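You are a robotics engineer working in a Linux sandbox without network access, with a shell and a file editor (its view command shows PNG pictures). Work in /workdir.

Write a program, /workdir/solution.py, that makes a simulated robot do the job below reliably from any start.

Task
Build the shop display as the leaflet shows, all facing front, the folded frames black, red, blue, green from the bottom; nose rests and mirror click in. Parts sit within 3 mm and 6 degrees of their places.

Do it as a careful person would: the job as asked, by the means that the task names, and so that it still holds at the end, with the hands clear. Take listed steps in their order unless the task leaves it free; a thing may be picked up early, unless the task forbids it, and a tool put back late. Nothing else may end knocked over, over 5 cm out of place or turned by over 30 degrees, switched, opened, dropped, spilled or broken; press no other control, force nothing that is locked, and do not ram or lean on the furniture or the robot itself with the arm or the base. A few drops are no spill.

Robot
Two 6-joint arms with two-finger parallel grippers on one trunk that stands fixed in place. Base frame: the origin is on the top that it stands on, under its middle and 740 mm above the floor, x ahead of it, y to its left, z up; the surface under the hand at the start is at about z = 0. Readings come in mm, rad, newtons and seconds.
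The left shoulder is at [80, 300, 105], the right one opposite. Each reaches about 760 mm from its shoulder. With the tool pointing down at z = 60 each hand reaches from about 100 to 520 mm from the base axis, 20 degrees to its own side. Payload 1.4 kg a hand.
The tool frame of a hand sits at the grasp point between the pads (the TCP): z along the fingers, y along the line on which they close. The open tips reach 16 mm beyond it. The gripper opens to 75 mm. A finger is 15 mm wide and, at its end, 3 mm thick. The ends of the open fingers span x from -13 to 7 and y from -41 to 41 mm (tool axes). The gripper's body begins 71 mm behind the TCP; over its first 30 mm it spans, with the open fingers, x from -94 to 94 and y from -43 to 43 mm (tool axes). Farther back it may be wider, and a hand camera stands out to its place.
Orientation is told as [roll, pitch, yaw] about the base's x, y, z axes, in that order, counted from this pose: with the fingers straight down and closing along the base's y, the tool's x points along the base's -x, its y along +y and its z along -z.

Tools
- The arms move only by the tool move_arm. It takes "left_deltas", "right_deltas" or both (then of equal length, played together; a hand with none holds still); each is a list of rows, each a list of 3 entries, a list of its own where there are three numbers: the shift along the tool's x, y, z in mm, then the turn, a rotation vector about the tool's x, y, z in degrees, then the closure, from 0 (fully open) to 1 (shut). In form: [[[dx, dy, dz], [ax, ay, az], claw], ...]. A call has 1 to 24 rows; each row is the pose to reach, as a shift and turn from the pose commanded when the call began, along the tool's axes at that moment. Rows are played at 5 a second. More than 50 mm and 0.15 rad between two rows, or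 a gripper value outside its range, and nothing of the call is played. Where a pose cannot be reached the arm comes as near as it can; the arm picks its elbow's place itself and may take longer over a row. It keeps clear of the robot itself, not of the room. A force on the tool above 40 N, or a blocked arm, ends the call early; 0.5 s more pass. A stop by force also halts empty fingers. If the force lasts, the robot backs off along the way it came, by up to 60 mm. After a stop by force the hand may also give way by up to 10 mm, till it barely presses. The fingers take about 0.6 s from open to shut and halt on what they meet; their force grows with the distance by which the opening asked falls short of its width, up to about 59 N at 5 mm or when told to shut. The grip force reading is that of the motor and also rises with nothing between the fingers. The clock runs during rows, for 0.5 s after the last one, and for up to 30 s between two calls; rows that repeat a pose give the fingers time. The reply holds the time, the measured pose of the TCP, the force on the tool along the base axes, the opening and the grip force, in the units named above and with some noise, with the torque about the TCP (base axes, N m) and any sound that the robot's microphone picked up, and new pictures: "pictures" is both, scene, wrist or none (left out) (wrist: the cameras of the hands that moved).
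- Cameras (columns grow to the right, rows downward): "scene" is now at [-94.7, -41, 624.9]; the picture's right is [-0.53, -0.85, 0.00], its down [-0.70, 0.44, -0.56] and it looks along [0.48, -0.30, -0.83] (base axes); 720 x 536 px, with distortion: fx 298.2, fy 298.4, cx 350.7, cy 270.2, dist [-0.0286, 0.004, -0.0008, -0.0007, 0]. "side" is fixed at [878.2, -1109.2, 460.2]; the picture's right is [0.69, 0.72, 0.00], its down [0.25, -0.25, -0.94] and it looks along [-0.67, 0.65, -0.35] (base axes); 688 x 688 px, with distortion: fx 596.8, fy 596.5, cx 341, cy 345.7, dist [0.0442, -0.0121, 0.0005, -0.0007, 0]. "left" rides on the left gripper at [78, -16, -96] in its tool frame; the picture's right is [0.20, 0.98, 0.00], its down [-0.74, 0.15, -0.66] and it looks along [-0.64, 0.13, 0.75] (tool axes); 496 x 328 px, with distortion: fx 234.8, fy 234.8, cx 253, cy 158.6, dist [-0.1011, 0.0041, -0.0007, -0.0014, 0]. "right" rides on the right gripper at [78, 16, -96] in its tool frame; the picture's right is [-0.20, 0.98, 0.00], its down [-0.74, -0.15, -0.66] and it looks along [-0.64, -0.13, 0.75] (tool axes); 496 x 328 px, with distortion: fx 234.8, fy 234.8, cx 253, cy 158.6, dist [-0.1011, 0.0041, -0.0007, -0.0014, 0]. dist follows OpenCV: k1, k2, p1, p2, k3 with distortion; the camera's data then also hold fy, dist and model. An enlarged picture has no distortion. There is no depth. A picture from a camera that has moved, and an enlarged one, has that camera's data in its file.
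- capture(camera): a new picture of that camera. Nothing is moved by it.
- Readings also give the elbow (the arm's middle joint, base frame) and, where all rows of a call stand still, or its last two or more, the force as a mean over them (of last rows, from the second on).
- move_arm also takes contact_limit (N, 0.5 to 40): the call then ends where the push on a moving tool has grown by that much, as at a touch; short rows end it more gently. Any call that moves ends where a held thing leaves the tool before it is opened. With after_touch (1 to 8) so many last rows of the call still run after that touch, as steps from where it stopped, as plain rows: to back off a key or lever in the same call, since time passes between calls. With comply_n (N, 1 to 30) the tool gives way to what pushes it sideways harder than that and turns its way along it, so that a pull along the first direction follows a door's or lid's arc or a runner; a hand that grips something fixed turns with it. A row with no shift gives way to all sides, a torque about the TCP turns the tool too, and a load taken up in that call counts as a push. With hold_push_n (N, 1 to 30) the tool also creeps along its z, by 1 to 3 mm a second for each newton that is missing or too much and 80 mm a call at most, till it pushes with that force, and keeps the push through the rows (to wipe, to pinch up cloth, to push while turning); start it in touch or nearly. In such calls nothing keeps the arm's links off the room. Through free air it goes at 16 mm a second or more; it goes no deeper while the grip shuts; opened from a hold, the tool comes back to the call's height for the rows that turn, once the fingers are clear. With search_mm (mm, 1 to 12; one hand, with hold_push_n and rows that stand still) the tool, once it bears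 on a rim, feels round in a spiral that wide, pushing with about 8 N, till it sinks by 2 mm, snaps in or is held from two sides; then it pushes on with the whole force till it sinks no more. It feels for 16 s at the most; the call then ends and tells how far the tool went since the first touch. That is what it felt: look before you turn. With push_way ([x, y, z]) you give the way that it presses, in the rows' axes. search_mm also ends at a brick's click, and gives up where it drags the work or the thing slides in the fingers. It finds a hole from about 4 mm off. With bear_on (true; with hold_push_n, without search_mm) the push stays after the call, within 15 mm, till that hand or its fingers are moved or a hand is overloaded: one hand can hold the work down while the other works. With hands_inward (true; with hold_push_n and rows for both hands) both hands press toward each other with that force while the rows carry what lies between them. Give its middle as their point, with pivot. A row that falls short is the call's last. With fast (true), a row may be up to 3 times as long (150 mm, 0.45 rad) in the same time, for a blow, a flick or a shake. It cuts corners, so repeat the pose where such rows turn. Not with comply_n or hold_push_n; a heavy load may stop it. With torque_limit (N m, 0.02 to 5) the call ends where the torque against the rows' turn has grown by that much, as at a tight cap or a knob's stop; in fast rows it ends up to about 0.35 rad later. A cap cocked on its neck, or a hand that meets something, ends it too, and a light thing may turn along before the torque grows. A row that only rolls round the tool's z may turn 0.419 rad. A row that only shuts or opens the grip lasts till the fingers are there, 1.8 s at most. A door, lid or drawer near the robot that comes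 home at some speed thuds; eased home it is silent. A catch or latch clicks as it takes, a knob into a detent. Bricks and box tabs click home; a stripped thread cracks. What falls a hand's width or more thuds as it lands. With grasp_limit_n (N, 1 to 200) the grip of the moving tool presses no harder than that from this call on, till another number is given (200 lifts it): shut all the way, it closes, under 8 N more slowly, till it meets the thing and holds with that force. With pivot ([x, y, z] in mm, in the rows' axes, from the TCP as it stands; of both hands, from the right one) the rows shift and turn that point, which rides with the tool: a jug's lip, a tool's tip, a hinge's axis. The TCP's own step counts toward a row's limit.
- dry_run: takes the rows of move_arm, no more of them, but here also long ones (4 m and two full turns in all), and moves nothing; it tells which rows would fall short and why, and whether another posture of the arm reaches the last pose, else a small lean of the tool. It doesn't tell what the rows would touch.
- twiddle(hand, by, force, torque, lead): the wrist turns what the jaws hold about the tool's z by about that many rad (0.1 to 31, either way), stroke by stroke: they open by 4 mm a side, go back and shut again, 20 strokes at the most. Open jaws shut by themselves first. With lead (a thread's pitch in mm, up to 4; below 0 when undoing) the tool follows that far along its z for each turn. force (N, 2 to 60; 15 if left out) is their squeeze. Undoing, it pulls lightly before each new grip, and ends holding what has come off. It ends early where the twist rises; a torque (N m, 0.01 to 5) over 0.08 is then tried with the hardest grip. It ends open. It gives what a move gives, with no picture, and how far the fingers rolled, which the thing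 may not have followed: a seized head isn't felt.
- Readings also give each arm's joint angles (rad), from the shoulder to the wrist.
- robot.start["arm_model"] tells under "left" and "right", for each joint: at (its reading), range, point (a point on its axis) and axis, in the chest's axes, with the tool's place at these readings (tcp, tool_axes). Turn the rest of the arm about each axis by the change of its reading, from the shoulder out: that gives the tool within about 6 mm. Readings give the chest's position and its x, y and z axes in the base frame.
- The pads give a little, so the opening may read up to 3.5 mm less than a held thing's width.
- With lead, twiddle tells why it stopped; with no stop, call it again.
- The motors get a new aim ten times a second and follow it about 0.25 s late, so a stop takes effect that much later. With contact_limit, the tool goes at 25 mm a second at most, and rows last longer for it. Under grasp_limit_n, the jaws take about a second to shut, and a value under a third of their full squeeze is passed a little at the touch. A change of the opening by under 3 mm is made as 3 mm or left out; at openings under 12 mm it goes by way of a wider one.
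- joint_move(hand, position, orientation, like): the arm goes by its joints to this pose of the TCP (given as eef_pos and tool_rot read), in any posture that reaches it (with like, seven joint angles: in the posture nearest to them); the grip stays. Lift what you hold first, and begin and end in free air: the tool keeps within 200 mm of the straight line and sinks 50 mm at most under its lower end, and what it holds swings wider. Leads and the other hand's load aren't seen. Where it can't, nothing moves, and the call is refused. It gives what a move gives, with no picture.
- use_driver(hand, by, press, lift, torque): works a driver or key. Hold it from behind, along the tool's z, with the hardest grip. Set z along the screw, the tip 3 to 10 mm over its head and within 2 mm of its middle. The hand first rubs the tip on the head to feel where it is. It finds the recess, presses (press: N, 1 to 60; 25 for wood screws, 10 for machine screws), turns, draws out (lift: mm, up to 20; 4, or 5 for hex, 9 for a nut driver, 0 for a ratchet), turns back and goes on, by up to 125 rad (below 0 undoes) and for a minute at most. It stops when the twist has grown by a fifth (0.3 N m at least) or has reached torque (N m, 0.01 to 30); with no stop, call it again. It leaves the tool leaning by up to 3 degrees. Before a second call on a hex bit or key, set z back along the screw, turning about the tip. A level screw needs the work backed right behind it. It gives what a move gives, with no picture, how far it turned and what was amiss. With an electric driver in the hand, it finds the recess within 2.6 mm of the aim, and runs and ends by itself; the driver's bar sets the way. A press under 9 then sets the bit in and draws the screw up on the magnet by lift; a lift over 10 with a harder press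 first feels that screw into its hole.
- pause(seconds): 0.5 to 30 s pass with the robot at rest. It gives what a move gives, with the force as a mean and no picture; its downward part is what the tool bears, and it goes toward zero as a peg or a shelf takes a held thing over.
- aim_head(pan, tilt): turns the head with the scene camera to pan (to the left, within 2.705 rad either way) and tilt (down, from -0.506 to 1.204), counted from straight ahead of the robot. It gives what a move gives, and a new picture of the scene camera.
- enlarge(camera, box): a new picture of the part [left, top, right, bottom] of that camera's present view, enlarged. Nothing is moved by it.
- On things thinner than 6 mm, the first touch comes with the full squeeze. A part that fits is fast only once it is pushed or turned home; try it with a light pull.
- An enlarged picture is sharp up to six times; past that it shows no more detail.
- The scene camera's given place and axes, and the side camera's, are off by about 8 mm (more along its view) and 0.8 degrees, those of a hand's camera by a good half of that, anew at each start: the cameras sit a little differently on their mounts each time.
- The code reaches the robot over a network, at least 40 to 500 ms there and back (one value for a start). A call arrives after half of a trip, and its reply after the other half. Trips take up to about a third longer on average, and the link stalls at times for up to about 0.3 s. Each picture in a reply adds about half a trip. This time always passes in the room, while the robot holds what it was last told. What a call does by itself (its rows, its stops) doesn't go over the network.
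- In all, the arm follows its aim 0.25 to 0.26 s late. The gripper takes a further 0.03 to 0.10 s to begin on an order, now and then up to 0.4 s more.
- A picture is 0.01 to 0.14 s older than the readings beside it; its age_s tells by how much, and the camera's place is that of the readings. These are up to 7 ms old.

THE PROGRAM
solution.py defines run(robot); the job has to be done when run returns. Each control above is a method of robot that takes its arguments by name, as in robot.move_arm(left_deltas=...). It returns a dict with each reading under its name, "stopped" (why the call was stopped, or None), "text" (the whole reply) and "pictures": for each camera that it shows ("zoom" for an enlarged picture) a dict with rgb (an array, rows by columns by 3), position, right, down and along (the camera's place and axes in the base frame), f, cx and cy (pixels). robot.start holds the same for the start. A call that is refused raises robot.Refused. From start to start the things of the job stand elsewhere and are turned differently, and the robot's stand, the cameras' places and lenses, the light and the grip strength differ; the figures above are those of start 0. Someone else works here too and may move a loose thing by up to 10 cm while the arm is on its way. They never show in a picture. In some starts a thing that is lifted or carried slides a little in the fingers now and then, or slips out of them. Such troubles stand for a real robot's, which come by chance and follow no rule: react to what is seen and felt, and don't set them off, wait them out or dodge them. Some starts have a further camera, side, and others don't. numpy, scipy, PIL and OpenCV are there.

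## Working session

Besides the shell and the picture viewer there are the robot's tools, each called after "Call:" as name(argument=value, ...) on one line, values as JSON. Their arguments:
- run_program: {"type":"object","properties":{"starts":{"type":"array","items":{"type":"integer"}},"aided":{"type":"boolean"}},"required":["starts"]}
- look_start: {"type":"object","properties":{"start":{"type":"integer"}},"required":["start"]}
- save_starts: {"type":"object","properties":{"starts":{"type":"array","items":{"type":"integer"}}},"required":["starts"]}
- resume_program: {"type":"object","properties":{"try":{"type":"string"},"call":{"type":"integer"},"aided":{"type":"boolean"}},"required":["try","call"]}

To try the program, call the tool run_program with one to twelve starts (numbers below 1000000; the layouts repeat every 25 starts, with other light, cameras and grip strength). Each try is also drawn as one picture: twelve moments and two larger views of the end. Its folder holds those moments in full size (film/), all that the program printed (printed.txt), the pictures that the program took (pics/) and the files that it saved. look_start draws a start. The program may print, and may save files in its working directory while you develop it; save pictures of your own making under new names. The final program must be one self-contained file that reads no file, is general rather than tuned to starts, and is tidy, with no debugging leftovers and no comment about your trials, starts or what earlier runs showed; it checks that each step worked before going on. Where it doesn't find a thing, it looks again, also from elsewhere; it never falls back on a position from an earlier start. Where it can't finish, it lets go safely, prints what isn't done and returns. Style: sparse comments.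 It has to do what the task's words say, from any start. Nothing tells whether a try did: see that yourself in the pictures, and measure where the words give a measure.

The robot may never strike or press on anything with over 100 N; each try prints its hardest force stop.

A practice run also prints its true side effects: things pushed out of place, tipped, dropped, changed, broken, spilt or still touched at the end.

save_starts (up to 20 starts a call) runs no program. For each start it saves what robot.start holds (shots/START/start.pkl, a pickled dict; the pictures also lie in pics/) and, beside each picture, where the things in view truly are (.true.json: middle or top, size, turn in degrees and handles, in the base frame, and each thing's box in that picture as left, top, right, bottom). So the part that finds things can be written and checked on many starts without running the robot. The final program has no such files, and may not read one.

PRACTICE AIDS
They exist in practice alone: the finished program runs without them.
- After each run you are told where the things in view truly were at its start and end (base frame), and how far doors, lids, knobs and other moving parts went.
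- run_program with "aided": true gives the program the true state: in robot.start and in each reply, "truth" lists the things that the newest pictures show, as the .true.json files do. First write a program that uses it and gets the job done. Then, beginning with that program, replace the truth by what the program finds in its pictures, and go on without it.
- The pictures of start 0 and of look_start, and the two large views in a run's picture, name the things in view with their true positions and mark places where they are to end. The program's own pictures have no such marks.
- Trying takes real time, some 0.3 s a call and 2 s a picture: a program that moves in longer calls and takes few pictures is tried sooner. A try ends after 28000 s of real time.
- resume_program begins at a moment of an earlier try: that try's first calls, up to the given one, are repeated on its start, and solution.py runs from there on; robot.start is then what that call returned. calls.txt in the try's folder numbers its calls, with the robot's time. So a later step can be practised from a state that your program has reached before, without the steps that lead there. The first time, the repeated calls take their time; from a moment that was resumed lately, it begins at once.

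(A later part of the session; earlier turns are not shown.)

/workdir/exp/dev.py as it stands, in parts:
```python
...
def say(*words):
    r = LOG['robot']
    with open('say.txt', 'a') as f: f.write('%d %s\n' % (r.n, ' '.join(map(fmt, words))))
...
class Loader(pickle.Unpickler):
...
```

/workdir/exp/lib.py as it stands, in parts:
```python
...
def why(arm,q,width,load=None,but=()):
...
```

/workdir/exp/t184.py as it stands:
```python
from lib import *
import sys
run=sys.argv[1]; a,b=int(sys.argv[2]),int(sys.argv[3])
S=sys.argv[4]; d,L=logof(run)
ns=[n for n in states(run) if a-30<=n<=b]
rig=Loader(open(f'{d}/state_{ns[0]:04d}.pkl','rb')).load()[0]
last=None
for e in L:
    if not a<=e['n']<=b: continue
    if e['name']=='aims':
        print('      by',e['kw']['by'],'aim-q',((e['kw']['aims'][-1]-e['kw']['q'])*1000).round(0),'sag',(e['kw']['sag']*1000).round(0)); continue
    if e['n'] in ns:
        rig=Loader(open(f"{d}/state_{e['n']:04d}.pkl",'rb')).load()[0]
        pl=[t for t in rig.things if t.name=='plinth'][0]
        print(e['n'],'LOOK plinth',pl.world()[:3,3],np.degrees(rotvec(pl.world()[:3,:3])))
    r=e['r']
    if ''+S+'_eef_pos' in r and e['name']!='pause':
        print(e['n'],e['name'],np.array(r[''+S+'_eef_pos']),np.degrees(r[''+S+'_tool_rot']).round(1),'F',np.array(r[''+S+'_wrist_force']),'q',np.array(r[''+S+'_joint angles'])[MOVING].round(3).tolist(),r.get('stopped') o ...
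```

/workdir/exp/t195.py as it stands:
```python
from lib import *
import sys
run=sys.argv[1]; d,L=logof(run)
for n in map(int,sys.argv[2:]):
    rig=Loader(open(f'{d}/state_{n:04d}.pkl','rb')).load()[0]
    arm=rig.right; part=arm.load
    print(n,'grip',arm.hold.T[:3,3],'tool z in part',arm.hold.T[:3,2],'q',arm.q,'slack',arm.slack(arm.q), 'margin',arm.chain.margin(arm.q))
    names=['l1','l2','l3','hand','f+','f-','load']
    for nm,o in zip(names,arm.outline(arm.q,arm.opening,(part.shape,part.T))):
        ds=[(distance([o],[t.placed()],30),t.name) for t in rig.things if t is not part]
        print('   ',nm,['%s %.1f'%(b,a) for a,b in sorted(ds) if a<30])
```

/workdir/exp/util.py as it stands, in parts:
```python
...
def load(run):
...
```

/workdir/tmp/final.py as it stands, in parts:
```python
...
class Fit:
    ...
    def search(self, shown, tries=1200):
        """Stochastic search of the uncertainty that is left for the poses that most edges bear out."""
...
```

View /workdir/tmp/m.png

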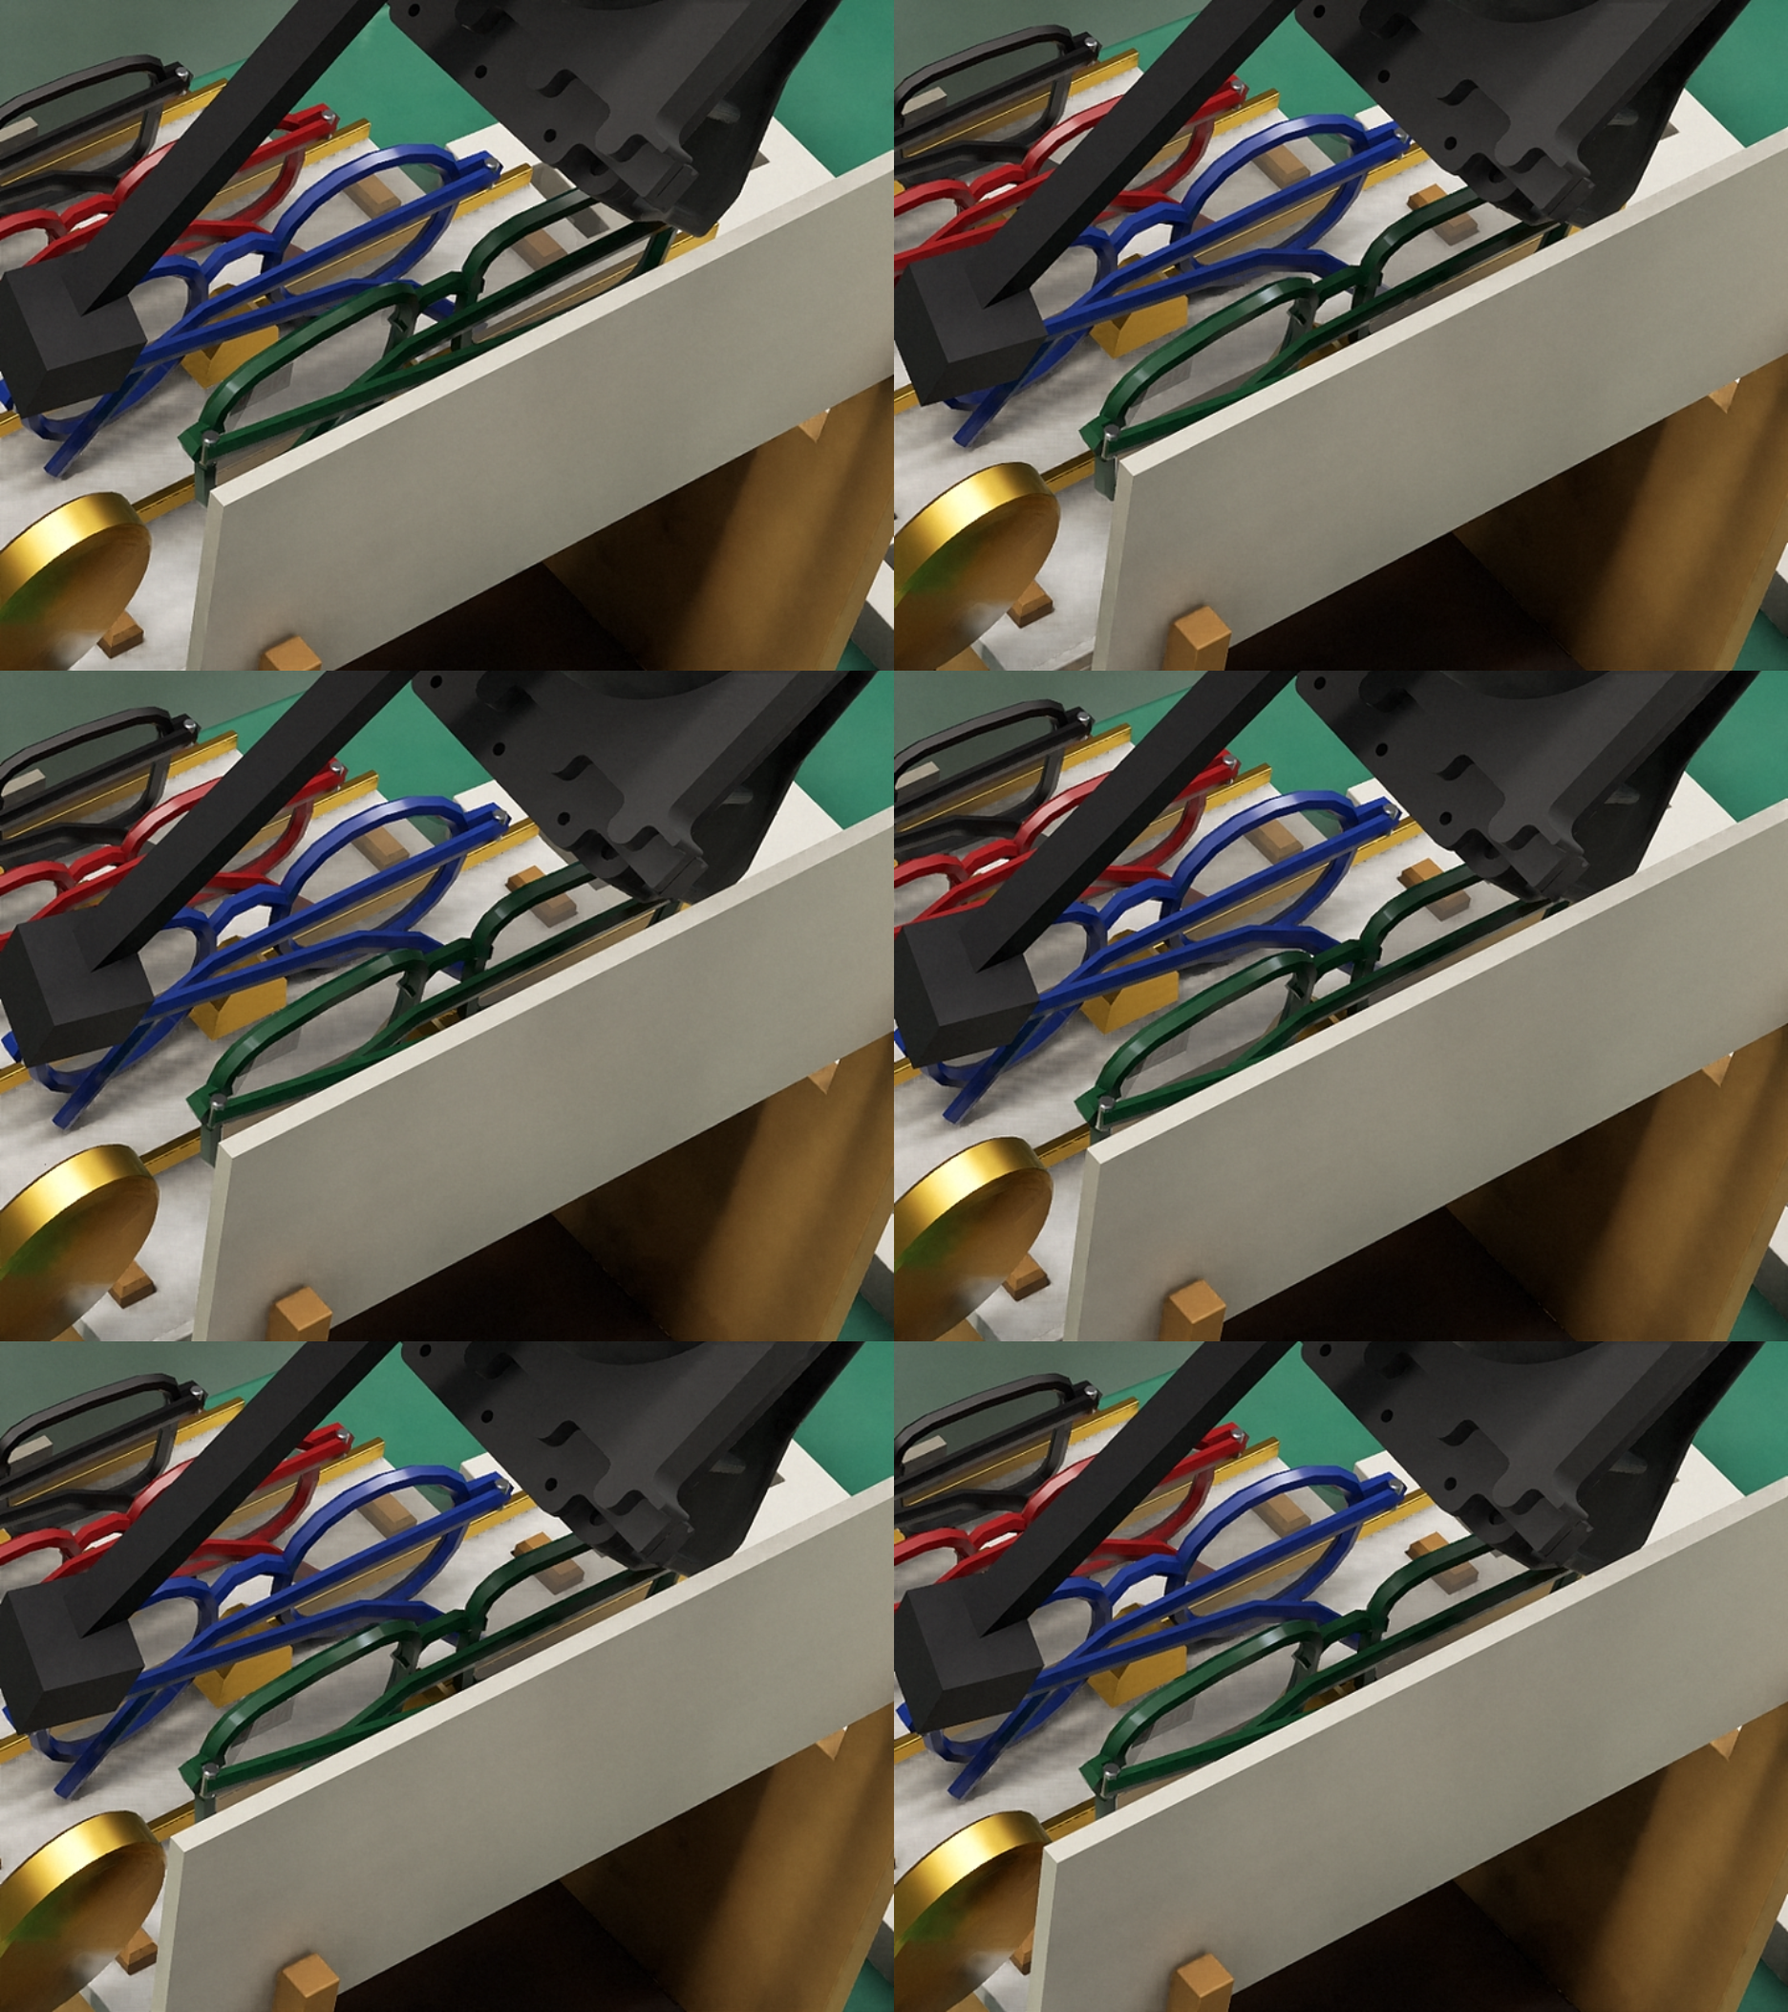

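View /workdir/runs/042_start195/film/09_1699s.png

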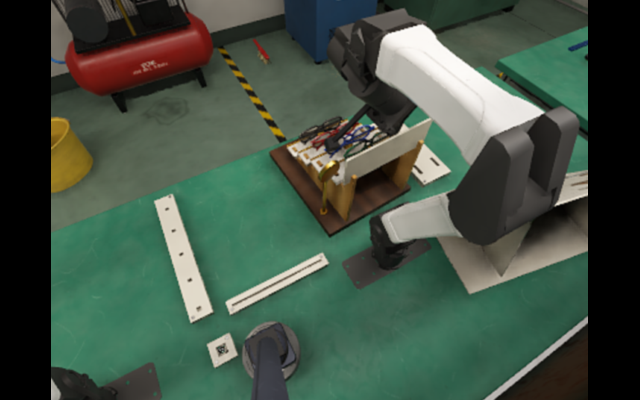

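```bash
cd /workdir/exp && cat > fg.py <<'EOF'
from lib import *
import sys,re,collections
G=collections.defaultdict(list)
for d in sorted(sum((glob.glob(f'/workdir/runs/{r}*') for r in sys.argv[1:]),[])):
    cur=None; look=None; done=set()
    for l in open(d+'/say.txt'):
        w=l.split()
        if len(w)<3: continue
        if w[1]=='==': cur=w[5] if w[3]=='install' and w[4]=='frame' else None
        if w[1]=='look': look=int(w[0])
        if cur and w[1]=='hover' and cur not in done:
            done.add(cur)
            try: rig=Loader(open(f'{d}/state_{look:04d}.pkl','rb')).load()[0]
            except Exception as e: print(d,e); continue
            arm=rig.right
            tilt=math.degrees(math.asin(arm.hold.T[1,2])); y=(arm.hold.T@[0,0,8,1])[1]
            G[cur,round(y),round(tilt)].append((d[-3:],w[2],why(arm,arm.q,arm.opening)))
for k,v in sorted(G.items()):
    print(k,len(v))
    for x in v[:30]:
        if k[0]=='3' or re.search(r':[0-7]\.',x[2]): print('     ',*x)
EOF
python fg.py 039 040 041 042 | cut -c1-150;  awk '$1>=884 && $1<=1052' ../runs/042_start192/say.txt | cut -c1-170
```

```text
('0', -48, -25) 1
      151 0 m0.46(J5) upper-header:6.6 upper-panel:14.1 f2-shelf:20.7 f1-shelf:21.2
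('0', -48, -15) 24
('0', 48, -15) 22
('1', -48, -15) 37
('1', 48, -45) 1
('1', 48, -35) 4
('1', 48, -25) 1
('1', 58, -35) 3
('1', 58, -25) 1
('2', -48, -25) 4
('2', -48, -15) 39
('2', 48, -15) 4
('3', -58, -45) 4
      156 0 m0.09(J4) hand-header:6.3 f2-header:16.4 f2-shelf:19.0 f1-shelf:19.1
      170 0 m0.07(J4) hand-header:6.8 f2-header:16.8 f1-shelf:18.2 f2-shelf:18.3
      181 0 m0.09(J4) hand-header:5.6 f2-header:15.8 f2-shelf:18.8 f1-shelf:19.1
      195 0 m0.09(J4) hand-header:3.2 f2-header:14.9 f2-shelf:18.7 f1-shelf:20.6
('3', -58, -35) 3
      172 0 m0.06(J4) hand-header:7.1 f2-header:17.1 f2-shelf:21.1 f1-shelf:21.1
      190 3 m0.10(J4) hand-header:4.4 f2-header:15.7 f2-shelf:20.0 f1-shelf:21.0
      197 0 m0.06(J4) hand-header:10.3 f1-shelf:17.9 f2-shelf:18.6 f2-header:20.4
('3', -58, -25) 5
      150 0 m0.07(J4) hand-header:7.5 f2-header:17.9 f1-shelf:20.8 f2-shelf:20.8
      153 3 m0.09(J4) hand-header:4.5 f2-header:14.7 f2-shelf:19.8 f1-shelf:20.4
      175 0 m0.08(J4) hand-header:7.1 f2-header:17.1 f1-shelf:20.0 f2-shelf:20.1
      178 3 m0.07(J4) hand-header:5.2 f2-header:14.6 f2-shelf:20.2
      193 0 m0.06(J4) hand-header:5.8 f2-header:15.1 f1-shelf:20.9 f2-shelf:20.9
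('3', -48, -45) 7
      158 0 m0.12(J5) hand-header:7.3 f2-header:16.7 f2-shelf:19.5 f1-shelf:20.5
      160 0 m0.13(J4) hand-header:5.7 f2-header:15.6 f2-shelf:18.4 f1-shelf:19.2
      169 0 m0.10(J4) hand-header:6.0 f2-header:16.0 f2-shelf:18.2 f1-shelf:19.2
      183 0 m0.09(J4) hand-header:6.0 f2-header:15.9 f2-shelf:19.9 f1-shelf:21.3
      185 0 m0.13(J4) hand-header:7.1 f2-header:16.5 f2-shelf:18.1 f1-shelf:18.6
      194 0 m0.08(J4) hand-header:6.7 f2-header:16.3 f2-shelf:18.5 f1-shelf:18.8
      196 0 m0.16(J4) hand-header:6.6 f2-header:16.7 f2-shelf:17.9 f1-shelf:18.2
('3', -48, -35) 5
      152 0 m0.12(J4) hand-header:6.1 f2-header:16.4 f1-shelf:18.0 f2-shelf:18.6
      162 0 m0.18(J4) hand-header:5.3 f2-header:15.6 f2-shelf:18.0 f1-shelf:19.3
      165 0 m0.07(J4) hand-header:7.0 f2-header:16.9 f2-shelf:18.5 f1-shelf:19.3
      177 0 m0.14(J4) hand-header:5.6 f2-header:15.9 f2-shelf:18.8 f1-shelf:19.9
      187 0 m0.18(J4) hand-header:5.3 f2-header:15.4 f2-shelf:17.9 f1-shelf:18.8
('3', -48, -25) 16
      154 0 m0.07(J4) hand-header:6.1 f2-header:16.5 f2-shelf:19.7 f1-shelf:20.5
      155 0 m0.07(J4) hand-header:7.4 f2-header:17.5 f2-shelf:21.1 f1-shelf:21.2
      157 0 m0.09(J4) hand-header:7.5 f2-header:17.5 f2-shelf:20.0 f1-shelf:21.1
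      161 0 m0.11(J4) hand-header:6.8 f2-header:17.0 f1-shelf:19.7 f2-shelf:19.7
      164 0 m0.16(J4) hand-header:6.0 f2-header:16.3 f2-shelf:19.1 f1-shelf:19.9
      166 0 m0.09(J4) hand-header:7.0 f2-header:16.7 f1-shelf:19.2 f2-shelf:19.3
      168 0 m0.08(J4) hand-header:7.5 f2-header:17.5 f2-shelf:19.2 f1-shelf:20.6
      173 0 m0.09(J4) hand-header:8.7 f2-header:18.3 f2-shelf:18.5 f1-shelf:18.5
      179 0 m0.06(J4) hand-header:7.5 f2-header:17.3 f2-shelf:19.1 f1-shelf:19.2
      180 0 m0.10(J4) hand-header:7.0 f2-header:16.8 f1-shelf:19.8 f2-shelf:19.8
      182 0 m0.08(J4) hand-header:7.4 f2-header:18.0 f1-shelf:21.2 f2-shelf:21.2
      186 0 m0.13(J4) hand-header:5.9 f2-header:16.5 f1-shelf:19.2 f2-shelf:19.2
      189 0 m0.12(J4) hand-header:6.7 f2-header:16.6 f1-shelf:19.2 f2-shelf:19.3
      191 0 m0.09(J4) hand-header:8.9 f2-header:18.9 f2-shelf:19.0 f1-shelf:19.4
      192 0 m0.08(J4) hand-header:6.0 f2-header:16.2 f2-shelf:20.3 f1-shelf:21.1
      198 0 m0.09(J4) hand-header:7.8 f2-header:18.0 f1-shelf:20.2 f2-shelf:20.2
('3', -48, -15) 7
      151 0 m0.13(J4) hand-header:6.6 f2-header:15.1 f1-shelf:21.1 f2-shelf:21.1
      159 0 m0.08(J4) hand-header:8.5 f2-header:17.8
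      163 0 m0.07(J4) hand-header:8.5 f2-header:17.0
      171 0 m0.10(J4) hand-header:8.8 f2-header:17.1
      176 0 m0.14(J4) hand-header:8.5 f2-header:16.8
      184 0 m0.08(J4) hand-header:8.8 f2-header:17.2
      188 0 m0.07(J4) hand-header:8.5 f2-header:17.8 f2-shelf:22.0 f1-shelf:22.0
884   look 5.8s mirror:96/26 rest:99/60 rest:99/27 plinth:98/157 rack:98/35 panel:93/142 panel:90/101 header:68/70 plate:95/110 shelf:84/497 shelf:95/393 shelf:97/1153 sh
884 seated black [-0.3 0.1 0.5 | 0.2 0.2 0.1] 1.00 
884 == 21 install frame 1
884 plan red 5.05 [ 435.86 -661.6    -0.1 ]
890   look 0.9s rack:90/100 panel:100/80 shelf:100/35 blue:88/142 red:73/194
896   look 1.0s rack:96/172 panel:100/80 shelf:100/35 blue:88/142 red:74/187
901 grasp red [-1.0 0.6 -0.2 | 0.2 0.0 0.1]
902 closed 14.90
907   look 1.1s rack:97/194 panel:100/68 shelf:100/34 blue:85/121 red:78/136
907 held [-0.4 -0.1 -0.3 | -0.0 1.1 -0.4]
913   look 5.2s mirror:99/22 rest:87/47 rest:93/16 rest:87/45 plinth:74/36 panel:88/103 panel:90/164 header:77/62 plate:86/18 shelf:79/145 shelf:91/448 shelf:75/408 shelf
917   look 3.4s mirror:99/21 rest:99/47 rest:100/15 rest:89/45 plinth:88/37 panel:93/109 panel:92/165 header:79/61 plate:89/16 shelf:83/145 shelf:91/447 shelf:83/385 shel
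924   look 3.6s mirror:88/30 rest:96/28 rest:79/16 rest:63/48 plinth:82/63 panel:83/66 panel:87/205 header:74/54 plate:95/25 shelf:86/103 shelf:90/317 shelf:82/401 shelf:
929 note caught 4.50
935   look 3.5s mirror:87/28 rest:92/27 rest:81/13 rest:65/47 plinth:80/59 panel:86/71 panel:88/179 header:72/54 plate:97/26 shelf:81/97 shelf:89/351 shelf:81/399 shelf:7
942 note caught 7.50
947   look 3.6s mirror:91/28 rest:88/45 rest:58/11 rest:92/14 rest:72/47 plinth:80/58 panel:87/81 panel:88/172 header:77/61 plate:86/20 shelf:81/147 shelf:89/374 shelf:84
953 note caught 10.50
958   look 3.8s mirror:93/26 rest:95/41 rest:41/10 rest:100/14 rest:72/48 plinth:76/55 panel:89/74 panel:87/166 header:72/59 plate:91/19 shelf:78/131 shelf:90/370 shelf:8
965   look 3.5s mirror:94/27 rest:94/36 rest:44/10 rest:100/14 rest:73/47 plinth:76/53 panel:93/78 panel:88/167 header:74/58 plate:95/22 shelf:79/129 shelf:90/371 shelf:8
972   look 3.5s mirror:94/27 rest:94/36 rest:100/14 rest:81/48 plinth:84/57 panel:90/76 panel:89/164 header:75/59 plate:95/21 shelf:79/135 shelf:91/380 shelf:84/357 shelf
978 hover 3 [0. 0.] [0.1 -1.7 0.5 | -0.6 -0.1 -0.3] [0.27 0.3  0.27]
980 dipped [4.16 0.95 0.52] [-1.3 -1.3 -1. ]
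993   look 3.6s mirror:94/27 rest:94/41 rest:92/15 rest:72/48 plinth:68/50 panel:88/91 panel:87/163 header:74/58 plate:95/19 shelf:77/126 shelf:89/375 shelf:82/360 shelf:
998 trouble the right arm was stopped: stopped in row 8 (right hand): the held thing left the tool; the commanded pose is now the measured one
1008   look 3.6s mirror:85/31 rest:96/27 rest:66/10 rest:98/57 plinth:98/102 rack:97/79 panel:97/142 panel:92/174 header:94/135 plate:89/68 shelf:91/204 shelf:96/410 shel
1008 plan red 7.00 [ 351.43 -354.57   71.8 ]
1014   look 4.5s mirror:88/32 rest:95/43 rest:95/20 rest:95/64 plinth:97/97 rack:94/86 panel:89/182 panel:92/124 header:92/124 plate:88/42 shelf:89/233 shelf:91/909 shelf
1019   look 4.2s mirror:88/32 rest:74/43 rest:100/13 rest:98/67 plinth:97/100 rack:97/84 panel:90/196 panel:94/126 header:93/126 plate:92/49 shelf:92/189 shelf:97/1149 sh
1022 grasp red [0.5 0.1 0.1 | 0.2 0.0 0.0]
1023 closed 10.20
1028   look 3.7s mirror:94/28 rest:90/42 rest:100/12 rest:96/65 plinth:99/95 rack:97/74 panel:91/222 panel:89/101 header:88/117 plate:86/47 shelf:88/194 shelf:96/1401 she
1028 held [-1.0 0.1 0.3 | -0.2 -0.9 1.2]
1034   look 3.6s mirror:100/26 rest:73/43 rest:100/19 rest:93/63 plinth:99/105 rack:96/68 panel:93/215 panel:91/101 header:85/111 plate:82/42 shelf:94/139 shelf:97/1283 s
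1039   look 3.5s mirror:94/30 rest:42/44 rest:50/12 rest:100/13 rest:90/66 plinth:98/71 rack:96/65 panel:90/190 panel:93/118 header:87/122 plate:87/49 shelf:90/163 shelf:
1043 hover 0 [0. 0.] [-0.8 -0.2 -0.1 | 0.3 0.1 0.2] [0.25 0.27 0.25]
1044 dipped [ 0.07 -0.06  0.2 ] [-0.7  0.4  0.2]
1051   look 3.3s mirror:91/32 rest:66/43 rest:76/13 rest:100/16 rest:93/64 plinth:92/78 rack:97/81 panel:90/198 panel:92/127 header:87/120 plate:84/44 shelf:93/157 shelf:
1051 seated red [0.3 0.7 0.5 | 0.2 -0.2 0.1] 1.00 
1051 == 22 install frame 2
1051 plan blue 7.00 [ 244.74 -683.41    0.18]
```

```bash
cd /workdir/exp && python t184.py 042_start192 908 998 right | cut -c1-170 | head -130; python t195.py 042_start192 913 924 947 972 993
```

```text
908 move_arm [ 337.2 -306.3  133.1] [  3.6 -45.7 -91.2] F [-0.9 -0.9 -0.5] q [0.297, 0.098, 1.773, 1.499, 2.344, 1.955]  
      by follow aim-q [ 7.  2. -4.  5. 13. 13.] sag [-2. -4. -1.  1.  0.  1.]
909 move_arm [ 338.2 -307.9  134.5] [  4.2 -45.5 -91.8] F [-0.3 -0.2 -1.3] q [0.29, 0.093, 1.77, 1.496, 2.344, 1.951]  
      by settle aim-q [5. 0. 2. 4. 0. 5.] sag [-2. -4. -1.  1.  0.  1.]
913 LOOK plinth [ 304.85 -338.31   19.49] [-0.01  0.06  1.08]
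917 LOOK plinth [ 304.74 -338.31   19.5 ] [-0.01  0.06  1.07]
918 move_arm [ 340.  -303.9  120.3] [  2.9 -46.  -94.4] F [-2.2 -1.3 -1.4] q [0.298, 0.161, 1.759, 1.522, 2.328, 2.046]  
      by slide aim-q [  9.  20. -20.  31. -14.  25.] sag [ 2. -1.  0.  3.  0.  4.]
919 move_arm [ 339.7 -304.7  119.2] [  2.7 -46.1 -94.5] F [-0.4 -1.1  0.3] q [0.295, 0.164, 1.759, 1.524, 2.328, 2.047]  
      by trim aim-q [ 5. 17. -0. 27.  0. 30.] sag [ 2. -1.  0.  3.  0.  4.]
920 move_arm [ 338.9 -304.4  119.6] [  2.7 -46.1 -94.5] F [1.1 0.4 0.1] q [0.297, 0.164, 1.761, 1.527, 2.328, 2.051]  
      by trim aim-q [  1.  -0.  -1.  25. -12.  24.] sag [ 4. -1.  0.  3.  0.  4.]
924 LOOK plinth [ 304.73 -338.33   19.5 ] [-0.01  0.06  1.06]
925 move_arm [ 339.1 -304.6  119.5] [  2.8 -46.1 -94.7] F [ 0.5 -0.7 -0.3] q [0.297, 0.164, 1.761, 1.525, 2.328, 2.051]  
      by trim aim-q [  3.  -1.  -1.  29. -13.  26.] sag [ 2. -1. -1.  3.  0.  4.]
926 move_arm [ 340.2 -304.   119.1] [  3.  -46.  -94.7] F [ 1.  -0.8 -0.5] q [0.297, 0.164, 1.761, 1.52, 2.327, 2.049]  
      by trim aim-q [  2.  -1.  -1.  35. -14.  30.] sag [ 3. -1. -1.  3.  0.  4.]
927 move_arm [ 338.9 -304.   119.3] [  2.5 -46.  -94.4] F [1.1 0.2 1.1] q [0.297, 0.164, 1.761, 1.525, 2.325, 2.049]  
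      by trim aim-q [  2.  -1.  -1.  34. -12.  33.] sag [ 2. -1. -1.  3.  0.  4.]
928 move_arm [ 339.1 -303.6  119.2] [  2.6 -46.  -94.4] F [1.  1.3 0.9] q [0.298, 0.162, 1.761, 1.524, 2.327, 2.047]  
      by trim aim-q [ 1. -0. -1. 38. -0. 38.] sag [ 2. -1. -1.  3.  0.  4.]
929 move_arm [ 339.1 -303.9  119.8] [  2.8 -45.9 -94.5] F [-1.1 -1.7  0.7] q [0.298, 0.161, 1.761, 1.524, 2.327, 2.049]  
      by trim aim-q [ 2. 20. -1. 41. -1. 43.] sag [ 2. -0. -1.  3. -0.  4.]
930 move_arm [ 339.  -303.7  122.6] [  3.7 -45.7 -95.1] F [ 1.6  0.1 -0.7] q [0.298, 0.15, 1.763, 1.524, 2.327, 2.049]  
      by dip aim-q [  2. -22.  -1.   3.  -0.   3.] sag [ 2. -1. -1.  3.  0.  4.]
931 move_arm [ 338.8 -303.6  123.2] [  3.9 -45.6 -95.3] F [ 1.3  0.5 -1. ] q [0.298, 0.147, 1.763, 1.524, 2.327, 2.049]  
      by dip aim-q [  2. -24.  -1.   3.   1.   3.] sag [ 2. -1. -1.  3.  0.  4.]
935 LOOK plinth [ 304.66 -338.25   19.51] [-0.    0.06  1.07]
936 move_arm [ 339.2 -303.4  123.5] [  4.  -45.6 -95.2] F [-0.5 -0.6  1. ] q [0.298, 0.147, 1.761, 1.522, 2.327, 2.046]  
      by trim aim-q [ 2. 18. -0. 25. -0. 25.] sag [ 2. -1. -1.  3.  0.  4.]
937 move_arm [ 338.8 -303.7  121.7] [  3.2 -45.8 -94.8] F [-1.5 -1.6  1. ] q [0.298, 0.154, 1.761, 1.525, 2.327, 2.049]  
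      by trim aim-q [ 3. 12. -0. 26.  0. 27.] sag [ 2. -1. -0.  3. -0.  4.]
938 move_arm [ 338.8 -303.8  123.1] [  3.9 -45.7 -95.4] F [-0.1  0.   0. ] q [0.298, 0.148, 1.761, 1.525, 2.327, 2.051]  
      by trim aim-q [ 2. 17. -1. 28. -0. 27.] sag [ 2. -1. -0.  3.  0.  4.]
939 move_arm [ 338.9 -303.8  123.8] [  4.2 -45.5 -95.5] F [-0.2  0.4  0.3] q [0.298, 0.143, 1.761, 1.524, 2.325, 2.049]  
      by trim aim-q [ 3. 22. -1. 31.  2. 31.] sag [ 2. -1. -1.  3. -0.  4.]
940 move_arm [ 335.4 -304.4  121. ] [  3.  -45.8 -94.5] F [1.2 0.2 1. ] q [0.298, 0.143, 1.777, 1.524, 2.325, 2.046]  
      by trim aim-q [ 2.  0.  7.  3. -8. 34.] sag [ 3. -1. -1.  3.  1.  4.]
941 move_arm [ 335.8 -304.7  121.2] [  3.3 -45.8 -94.9] F [1.2 0.8 1.5] q [0.298, 0.143, 1.775, 1.524, 2.325, 2.049]  
      by trim aim-q [ 3. -0.  7.  3. -7. 35.] sag [ 2. -0. -1.  3.  1.  4.]
942 move_arm [ 335.8 -304.4  121.4] [  3.2 -45.8 -94.7] F [1.6 0.4 0.8] q [0.298, 0.143, 1.775, 1.524, 2.325, 2.047]  
      by trim aim-q [ 2. -0.  4.  3. -7. 39.] sag [ 2. -0. -1.  3.  1.  4.]
943 move_arm [ 335.7 -304.3  124.8] [  4.2 -45.5 -95.3] F [ 1.5 -0.2 -0.6] q [0.3, 0.129, 1.775, 1.522, 2.325, 2.047]  
      by dip aim-q [  1. -20.  -1.   4.  -0.   4.] sag [ 2. -1. -1.  3.  0.  4.]
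947 LOOK plinth [ 304.67 -338.26   19.51] [-0.    0.06  1.08]
948 move_arm [ 336.4 -302.9  125.5] [  4.5 -45.9 -94.9] F [ 0.2 -1.1 -1.3] q [0.309, 0.129, 1.775, 1.522, 2.334, 2.046]  
      by trim aim-q [ 9. -1. -0.  3. -7. 33.] sag [ 2. -1. -1.  3.  0.  4.]
949 move_arm [ 336.5 -303.8  126.1] [  4.7 -46.1 -95.2] F [ 0.7 -0.4 -0.5] q [0.307, 0.129, 1.775, 1.524, 2.337, 2.051]  
      by trim aim-q [ 4. -1. -0. 16. -6. 35.] sag [ 2. -1. -1.  3.  0.  4.]
950 move_arm [ 332.6 -305.2  122.5] [  3.5 -46.4 -94.4] F [1.3 0.5 1.4] q [0.305, 0.127, 1.792, 1.522, 2.337, 2.049]  
      by trim aim-q [ 5.  1. -2.  5. -6. 38.] sag [ 3. -1. -0.  3.  0.  4.]
951 move_arm [ 336.1 -303.9  126.2] [  4.8 -46.  -95.3] F [ 0.6 -0.8  0.3] q [0.307, 0.126, 1.777, 1.524, 2.337, 2.049]  
      by trim aim-q [ 3. 19. 11.  3.  0. 38.] sag [ 4.  0. -0.  4.  0.  4.]
952 move_arm [ 336.1 -303.4  126.3] [  4.9 -46.  -95.3] F [1.  1.3 0.3] q [0.309, 0.126, 1.777, 1.522, 2.337, 2.049]  
      by trim aim-q [ 2.  1.  9.  5. -6. 45.] sag [ 3.  0. -0.  4.  0.  4.]
953 move_arm [ 336.6 -303.6  123.9] [  4.1 -46.3 -94.7] F [-1.3 -2.1 -1. ] q [0.307, 0.136, 1.775, 1.524, 2.337, 2.049]  
      by trim aim-q [ 3. 10.  2.  3. -3. 55.] sag [ 2.  0. -0.  4.  0.  4.]
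954 move_arm [ 336.2 -303.5  127.4] [  5.3 -45.9 -95.6] F [ 0.4  0.7 -1. ] q [0.309, 0.12, 1.777, 1.522, 2.337, 2.051]  
      by dip aim-q [  1. -17.  -3.   4.   1.   2.] sag [ 2. -1. -1.  3.  0.  4.]
958 LOOK plinth [ 304.75 -338.22   19.51] [-0.    0.06  1.08]
959 move_arm [ 336.1 -304.4  130.2] [  6.1 -45.7 -96.3] F [-0.5  0.3  0.9] q [0.305, 0.11, 1.775, 1.522, 2.337, 2.049]  
      by trim aim-q [ 6. 22.  1.  3. -6. 32.] sag [ 2. -1. -1.  3.  0.  4.]
960 move_arm [ 334.7 -304.9  125.9] [  4.5 -46.1 -95.1] F [-0.1 -0.3 -1.1] q [0.305, 0.124, 1.78, 1.524, 2.337, 2.047]  
      by trim aim-q [ 5. 11.  9.  1.  0. 29.] sag [ 5. -1.  0.  3.  0.  4.]
961 move_arm [ 337.3 -303.9  127.9] [  5.2 -45.9 -95.6] F [0.6 0.2 1.6] q [0.305, 0.124, 1.772, 1.524, 2.337, 2.047]  
      by trim aim-q [ 4. 11. 14.  3.  0. 31.] sag [ 5. -1.  0.  2.  0.  4.]
965 LOOK plinth [ 304.68 -338.25   19.51] [-0.    0.06  1.08]
966 move_arm [ 336.6 -306.1  129.3] [  5.7 -45.8 -96.3] F [-1.8 -0.1  0. ] q [0.298, 0.115, 1.772, 1.524, 2.337, 2.047]  
      by trim aim-q [ 0. 18. -1.  2.  0. 35.] sag [ 4. -1.  0.  2.  0.  4.]
967 move_arm [ 336.7 -302.6  129.6] [  5.9 -45.7 -95.8] F [ 2.  -0.4  0.9] q [0.311, 0.115, 1.773, 1.522, 2.337, 2.047]  
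      by trim aim-q [ 6.  1. -1.  4. -6. 41.] sag [ 4. -1. -0.  2.  0.  4.]
968 move_arm [ 336.7 -302.8  129.6] [  5.8 -45.7 -95.8] F [-0.2  0.7 -0.2] q [0.309, 0.115, 1.773, 1.524, 2.337, 2.047]  
      by trim aim-q [-8. -0. -0.  2. -6. 43.] sag [ 4.  0. -1.  3.  0.  4.]
972 LOOK plinth [ 304.7  -338.48   19.51] [-0.    0.06  1.05]
973 move_arm [ 336.4 -303.8  129.6] [  5.8 -45.7 -96. ] F [ 1.   0.5 -0.1] q [0.307, 0.115, 1.773, 1.524, 2.337, 2.049]  
      by trim aim-q [-6. -1. -0.  2. -6. 24.] sag [ 4. -1.  0.  2.  0.  4.]
974 move_arm [ 336.7 -304.   128.9] [  5.6 -46.  -95.7] F [-1.2 -1.  -0.6] q [0.309, 0.119, 1.773, 1.524, 2.34, 2.047]  
      by trim aim-q [ 3. 17.  0.  2. -4. 31.] sag [ 4. -1.  0.  2.  0.  4.]
975 move_arm [ 336.1 -303.9  128.6] [  5.7 -46.3 -95.7] F [1.3 0.4 0.3] q [0.311, 0.119, 1.778, 1.524, 2.344, 2.053]  
      by trim aim-q [ 1. -0. 15.  2. -6. 34.] sag [ 4. -1.  0.  2.  0.  4.]
976 move_arm [ 336.2 -303.9  128.4] [  5.7 -46.3 -95.7] F [-0.5  0.8  0.7] q [0.311, 0.119, 1.778, 1.524, 2.344, 2.053]  
      by trim aim-q [ 2. 18.  0.  2. -1. 44.] sag [ 2. -0.  0.  2.  0.  4.]
977 move_arm [ 336.4 -304.5  127.8] [  5.5 -46.5 -95.5] F [-0.6 -0.7  0.1] q [0.311, 0.122, 1.778, 1.524, 2.347, 2.053]  
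      by trim aim-q [ 2. 16. -0.  2. -2. 47.] sag [ 2. -0.  0.  2.  0.  4.]
978 move_arm [ 336.5 -305.1  128.1] [  5.5 -46.5 -95.7] F [-2.1 -0.7 -0.9] q [0.309, 0.12, 1.777, 1.524, 2.347, 2.053]  
      by trim aim-q [ 4. 16.  0.  2. -2. 52.] sag [ 2. -0. -0.  2.  0.  4.]
979 move_arm [ 336.9 -304.4  117.5] [  2.  -47.5 -93. ] F [-0.9 -0.2 -0.3] q [0.311, 0.166, 1.777, 1.525, 2.347, 2.053]  
      by dip aim-q [ 2. 19.  1.  1.  0.  3.] sag [ 4. -1.  0.  2.  0.  4.]
980 move_arm [ 337.1 -304.   116.4] [  1.6 -47.6 -92.7] F [-1.3 -1.3 -1. ] q [0.312, 0.171, 1.777, 1.525, 2.347, 2.053]  
      by dip aim-q [ 3. 19.  1.  2.  0.  3.] sag [ 4. -1.  0.  2.  0.  4.]
981 move_arm [ 336.9 -303.9  119.2] [  2.6 -47.3 -93.3] F [1.4 1.1 0.2] q [0.312, 0.159, 1.777, 1.525, 2.347, 2.053]  
      by dip aim-q [  4. -21.   0.   2.   1.   4.] sag [ 4. -1.  0.  2.  0.  4.]
982 move_arm [ 336.9 -303.8  119.6] [  2.8 -47.3 -93.4] F [ 1.4  0.2 -0.3] q [0.312, 0.157, 1.777, 1.525, 2.347, 2.053]  
      by dip aim-q [  4. -24.   0.   2.  -0.   3.] sag [ 4. -1.  0.  2.  0.  4.]
983 move_arm [ 336.5 -304.2  123. ] [  3.7 -47.  -94.2] F [ 2.1  0.6 -0.4] q [0.312, 0.143, 1.777, 1.525, 2.347, 2.053]  
      by dip aim-q [  6. -16.   0.   1.   1.   4.] sag [ 4. -1.  0.  2.  0.  4.]
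984 move_arm [ 336.1 -304.4  128.8] [  5.7 -46.5 -95.6] F [-0.1 -0.5  0.4] q [0.312, 0.117, 1.777, 1.525, 2.347, 2.053]  
      by trim aim-q [ 4. 21. -0.  3. -9. 33.] sag [ 4. -1.  0.  2.  0.  4.]
985 move_arm [ 336.2 -304.2  127.4] [  5.1 -46.6 -95.2] F [-2.3  0.6 -0.5] q [0.312, 0.126, 1.777, 1.527, 2.347, 2.053]  
      by trim aim-q [ 4. 13.  1.  1. -7. 40.] sag [ 4. -1.  0.  3.  0.  4.]
986 move_arm [ 334.3 -305.   125.6] [  4.5 -46.8 -94.7] F [ 1.1 -0.1  0.7] q [0.312, 0.124, 1.785, 1.525, 2.347, 2.053]  
      by trim aim-q [ 4.  0.  7.  3. -6. 41.] sag [ 4. -1.  1.  1.  0.  4.]
987 move_arm [ 334.  -304.9  125.4] [  4.4 -46.8 -94.6] F [1.3 1.1 0.7] q [0.312, 0.124, 1.787, 1.525, 2.347, 2.053]  
      by trim aim-q [ 4.  0.  3.  3. -5. 45.] sag [ 4. -0.  1.  2.  0.  4.]
988 move_arm [ 335.6 -304.2  127. ] [  5.  -46.7 -95. ] F [ 2.1 -0.4  0.9] q [0.312, 0.124, 1.78, 1.525, 2.347, 2.053]  
      by trim aim-q [ 4.  0.  7.  2. -4. 49.] sag [4. 0. 1. 2. 0. 4.]
989 move_arm [ 337.1 -303.6  128.1] [  5.5 -46.6 -95.4] F [1.8 0.  0.9] q [0.314, 0.124, 1.773, 1.525, 2.347, 2.053]  
      by trim aim-q [ 3. -0. 12.  2. -2. 54.] sag [4. 0. 1. 2. 0. 4.]
993 LOOK plinth [ 304.73 -338.62   19.51] [-0.    0.06  1.05]
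994 move_arm [ 337.3 -301.5  126.9] [  4.8 -46.1 -94.2] F [0.5 0.6 0.6] q [0.316, 0.124, 1.775, 1.517, 2.34, 2.035]  
      by trim aim-q [ 3. -1.  0. -9. -9. -8.] sag [ 4. -1.  0.  2.  0.  4.]
995 move_arm [ 337.1 -301.3  126.9] [  4.8 -46.1 -94.1] F [-0.2  0.3 -0.6] q [0.316, 0.124, 1.775, 1.517, 2.34, 2.035]  
      by trim aim-q [-11.  -1.   0.   2. -13. -13.] sag [ 3. -1.  0.  2.  0.  4.]
996 move_arm [ 337.  -302.4  127. ] [  4.6 -46.1 -94.1] F [-0.4  0.  -0.2] q [0.312, 0.124, 1.775, 1.517, 2.34, 2.033]  
      by trim aim-q [ -8.  -1.   0.   2. -13. -12.] sag [ 3. -1.  0.  2.  0.  4.]
997 move_arm [ 337.2 -301.9  127.1] [  4.6 -46.1 -94. ] F [-1.1 -1.2 -0.8] q [0.314, 0.124, 1.775, 1.517, 2.34, 2.033]  
      by trim aim-q [  2.  -1.   1.   2.   0. -14.] sag [ 3. -1.  0.  2.  0.  4.]
998 move_arm [ 336.7 -303.6  126.8] [  4.2 -46.  -93.9] F [ 1.1  0.4 -0.2] q [0.307, 0.124, 1.775, 1.517, 2.337, 2.026] stopped in row 8 (right hand): the held thing left
      by trim aim-q [ -5.  -1.   0.   2. -12.  -8.] sag [ 2. -1.  1.  2.  0.  4.]
913 grip [-6.   53.66 40.66] tool z in part [ 0.   -0.71 -0.71] q [0.29 0.09 1.77 1.5  2.34 1.95] slack 171.63077598793117 margin 0.04013839944005859
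    l1 []
    l2 []
    l3 []
    hand []
    f+ []
    f- ['shelf 27.0', 'panel 29.3']
    load ['rest 6.1', 'rest 12.9', 'shelf 13.3', 'panel 13.7', 'shelf 17.1', 'panel 17.7', 'black 27.3']
924 grip [-6.   53.66 40.66] tool z in part [ 0.   -0.71 -0.71] q [0.3  0.16 1.76 1.53 2.33 2.05] slack 171.98378635851435 margin 0.00853609971755187
    l1 []
    l2 []
    l3 []
    hand []
    f+ ['shelf 21.1']
    f- ['shelf 19.6', 'shelf 24.2', 'panel 28.5']
    load ['shelf 0.9', 'rest 1.9', 'panel 8.8', 'panel 9.1', 'rest 13.4', 'shelf 20.7', 'black 20.9', 'shelf 29.3']
947 grip [-6.   53.66 40.66] tool z in part [ 0.   -0.71 -0.71] q [0.3  0.13 1.77 1.52 2.33 2.05] slack 170.3070264132007 margin 0.012723910480612943
    l1 []
    l2 []
    l3 []
    hand []
    f+ []
    f- ['shelf 24.7', 'panel 26.5']
    load ['rest 2.3', 'shelf 4.4', 'panel 9.0', 'panel 11.0', 'rest 13.4', 'shelf 18.3', 'black 21.9']
972 grip [-6.   53.66 40.66] tool z in part [ 0.   -0.71 -0.71] q [0.31 0.12 1.77 1.52 2.34 2.05] slack 170.7547962127562 margin 0.012083115530942212
    l1 []
    l2 []
    l3 []
    hand []
    f+ []
    f- ['shelf 25.9', 'panel 27.9']
    load ['rest 2.7', 'shelf 8.1', 'panel 11.6', 'panel 13.1', 'rest 16.1', 'black 19.1', 'shelf 20.0']
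993 grip [-6.   53.66 40.66] tool z in part [ 0.   -0.71 -0.71] q [0.31 0.12 1.77 1.52 2.35 2.05] slack 170.59962017358822 margin 0.006713488288002445
    l1 []
    l2 []
    l3 []
    hand []
    f+ []
    f- ['shelf 25.6', 'panel 28.2']
    load ['rest 3.0', 'shelf 7.6', 'panel 9.6', 'panel 12.4', 'rest 14.7', 'black 18.9', 'shelf 20.5']
```

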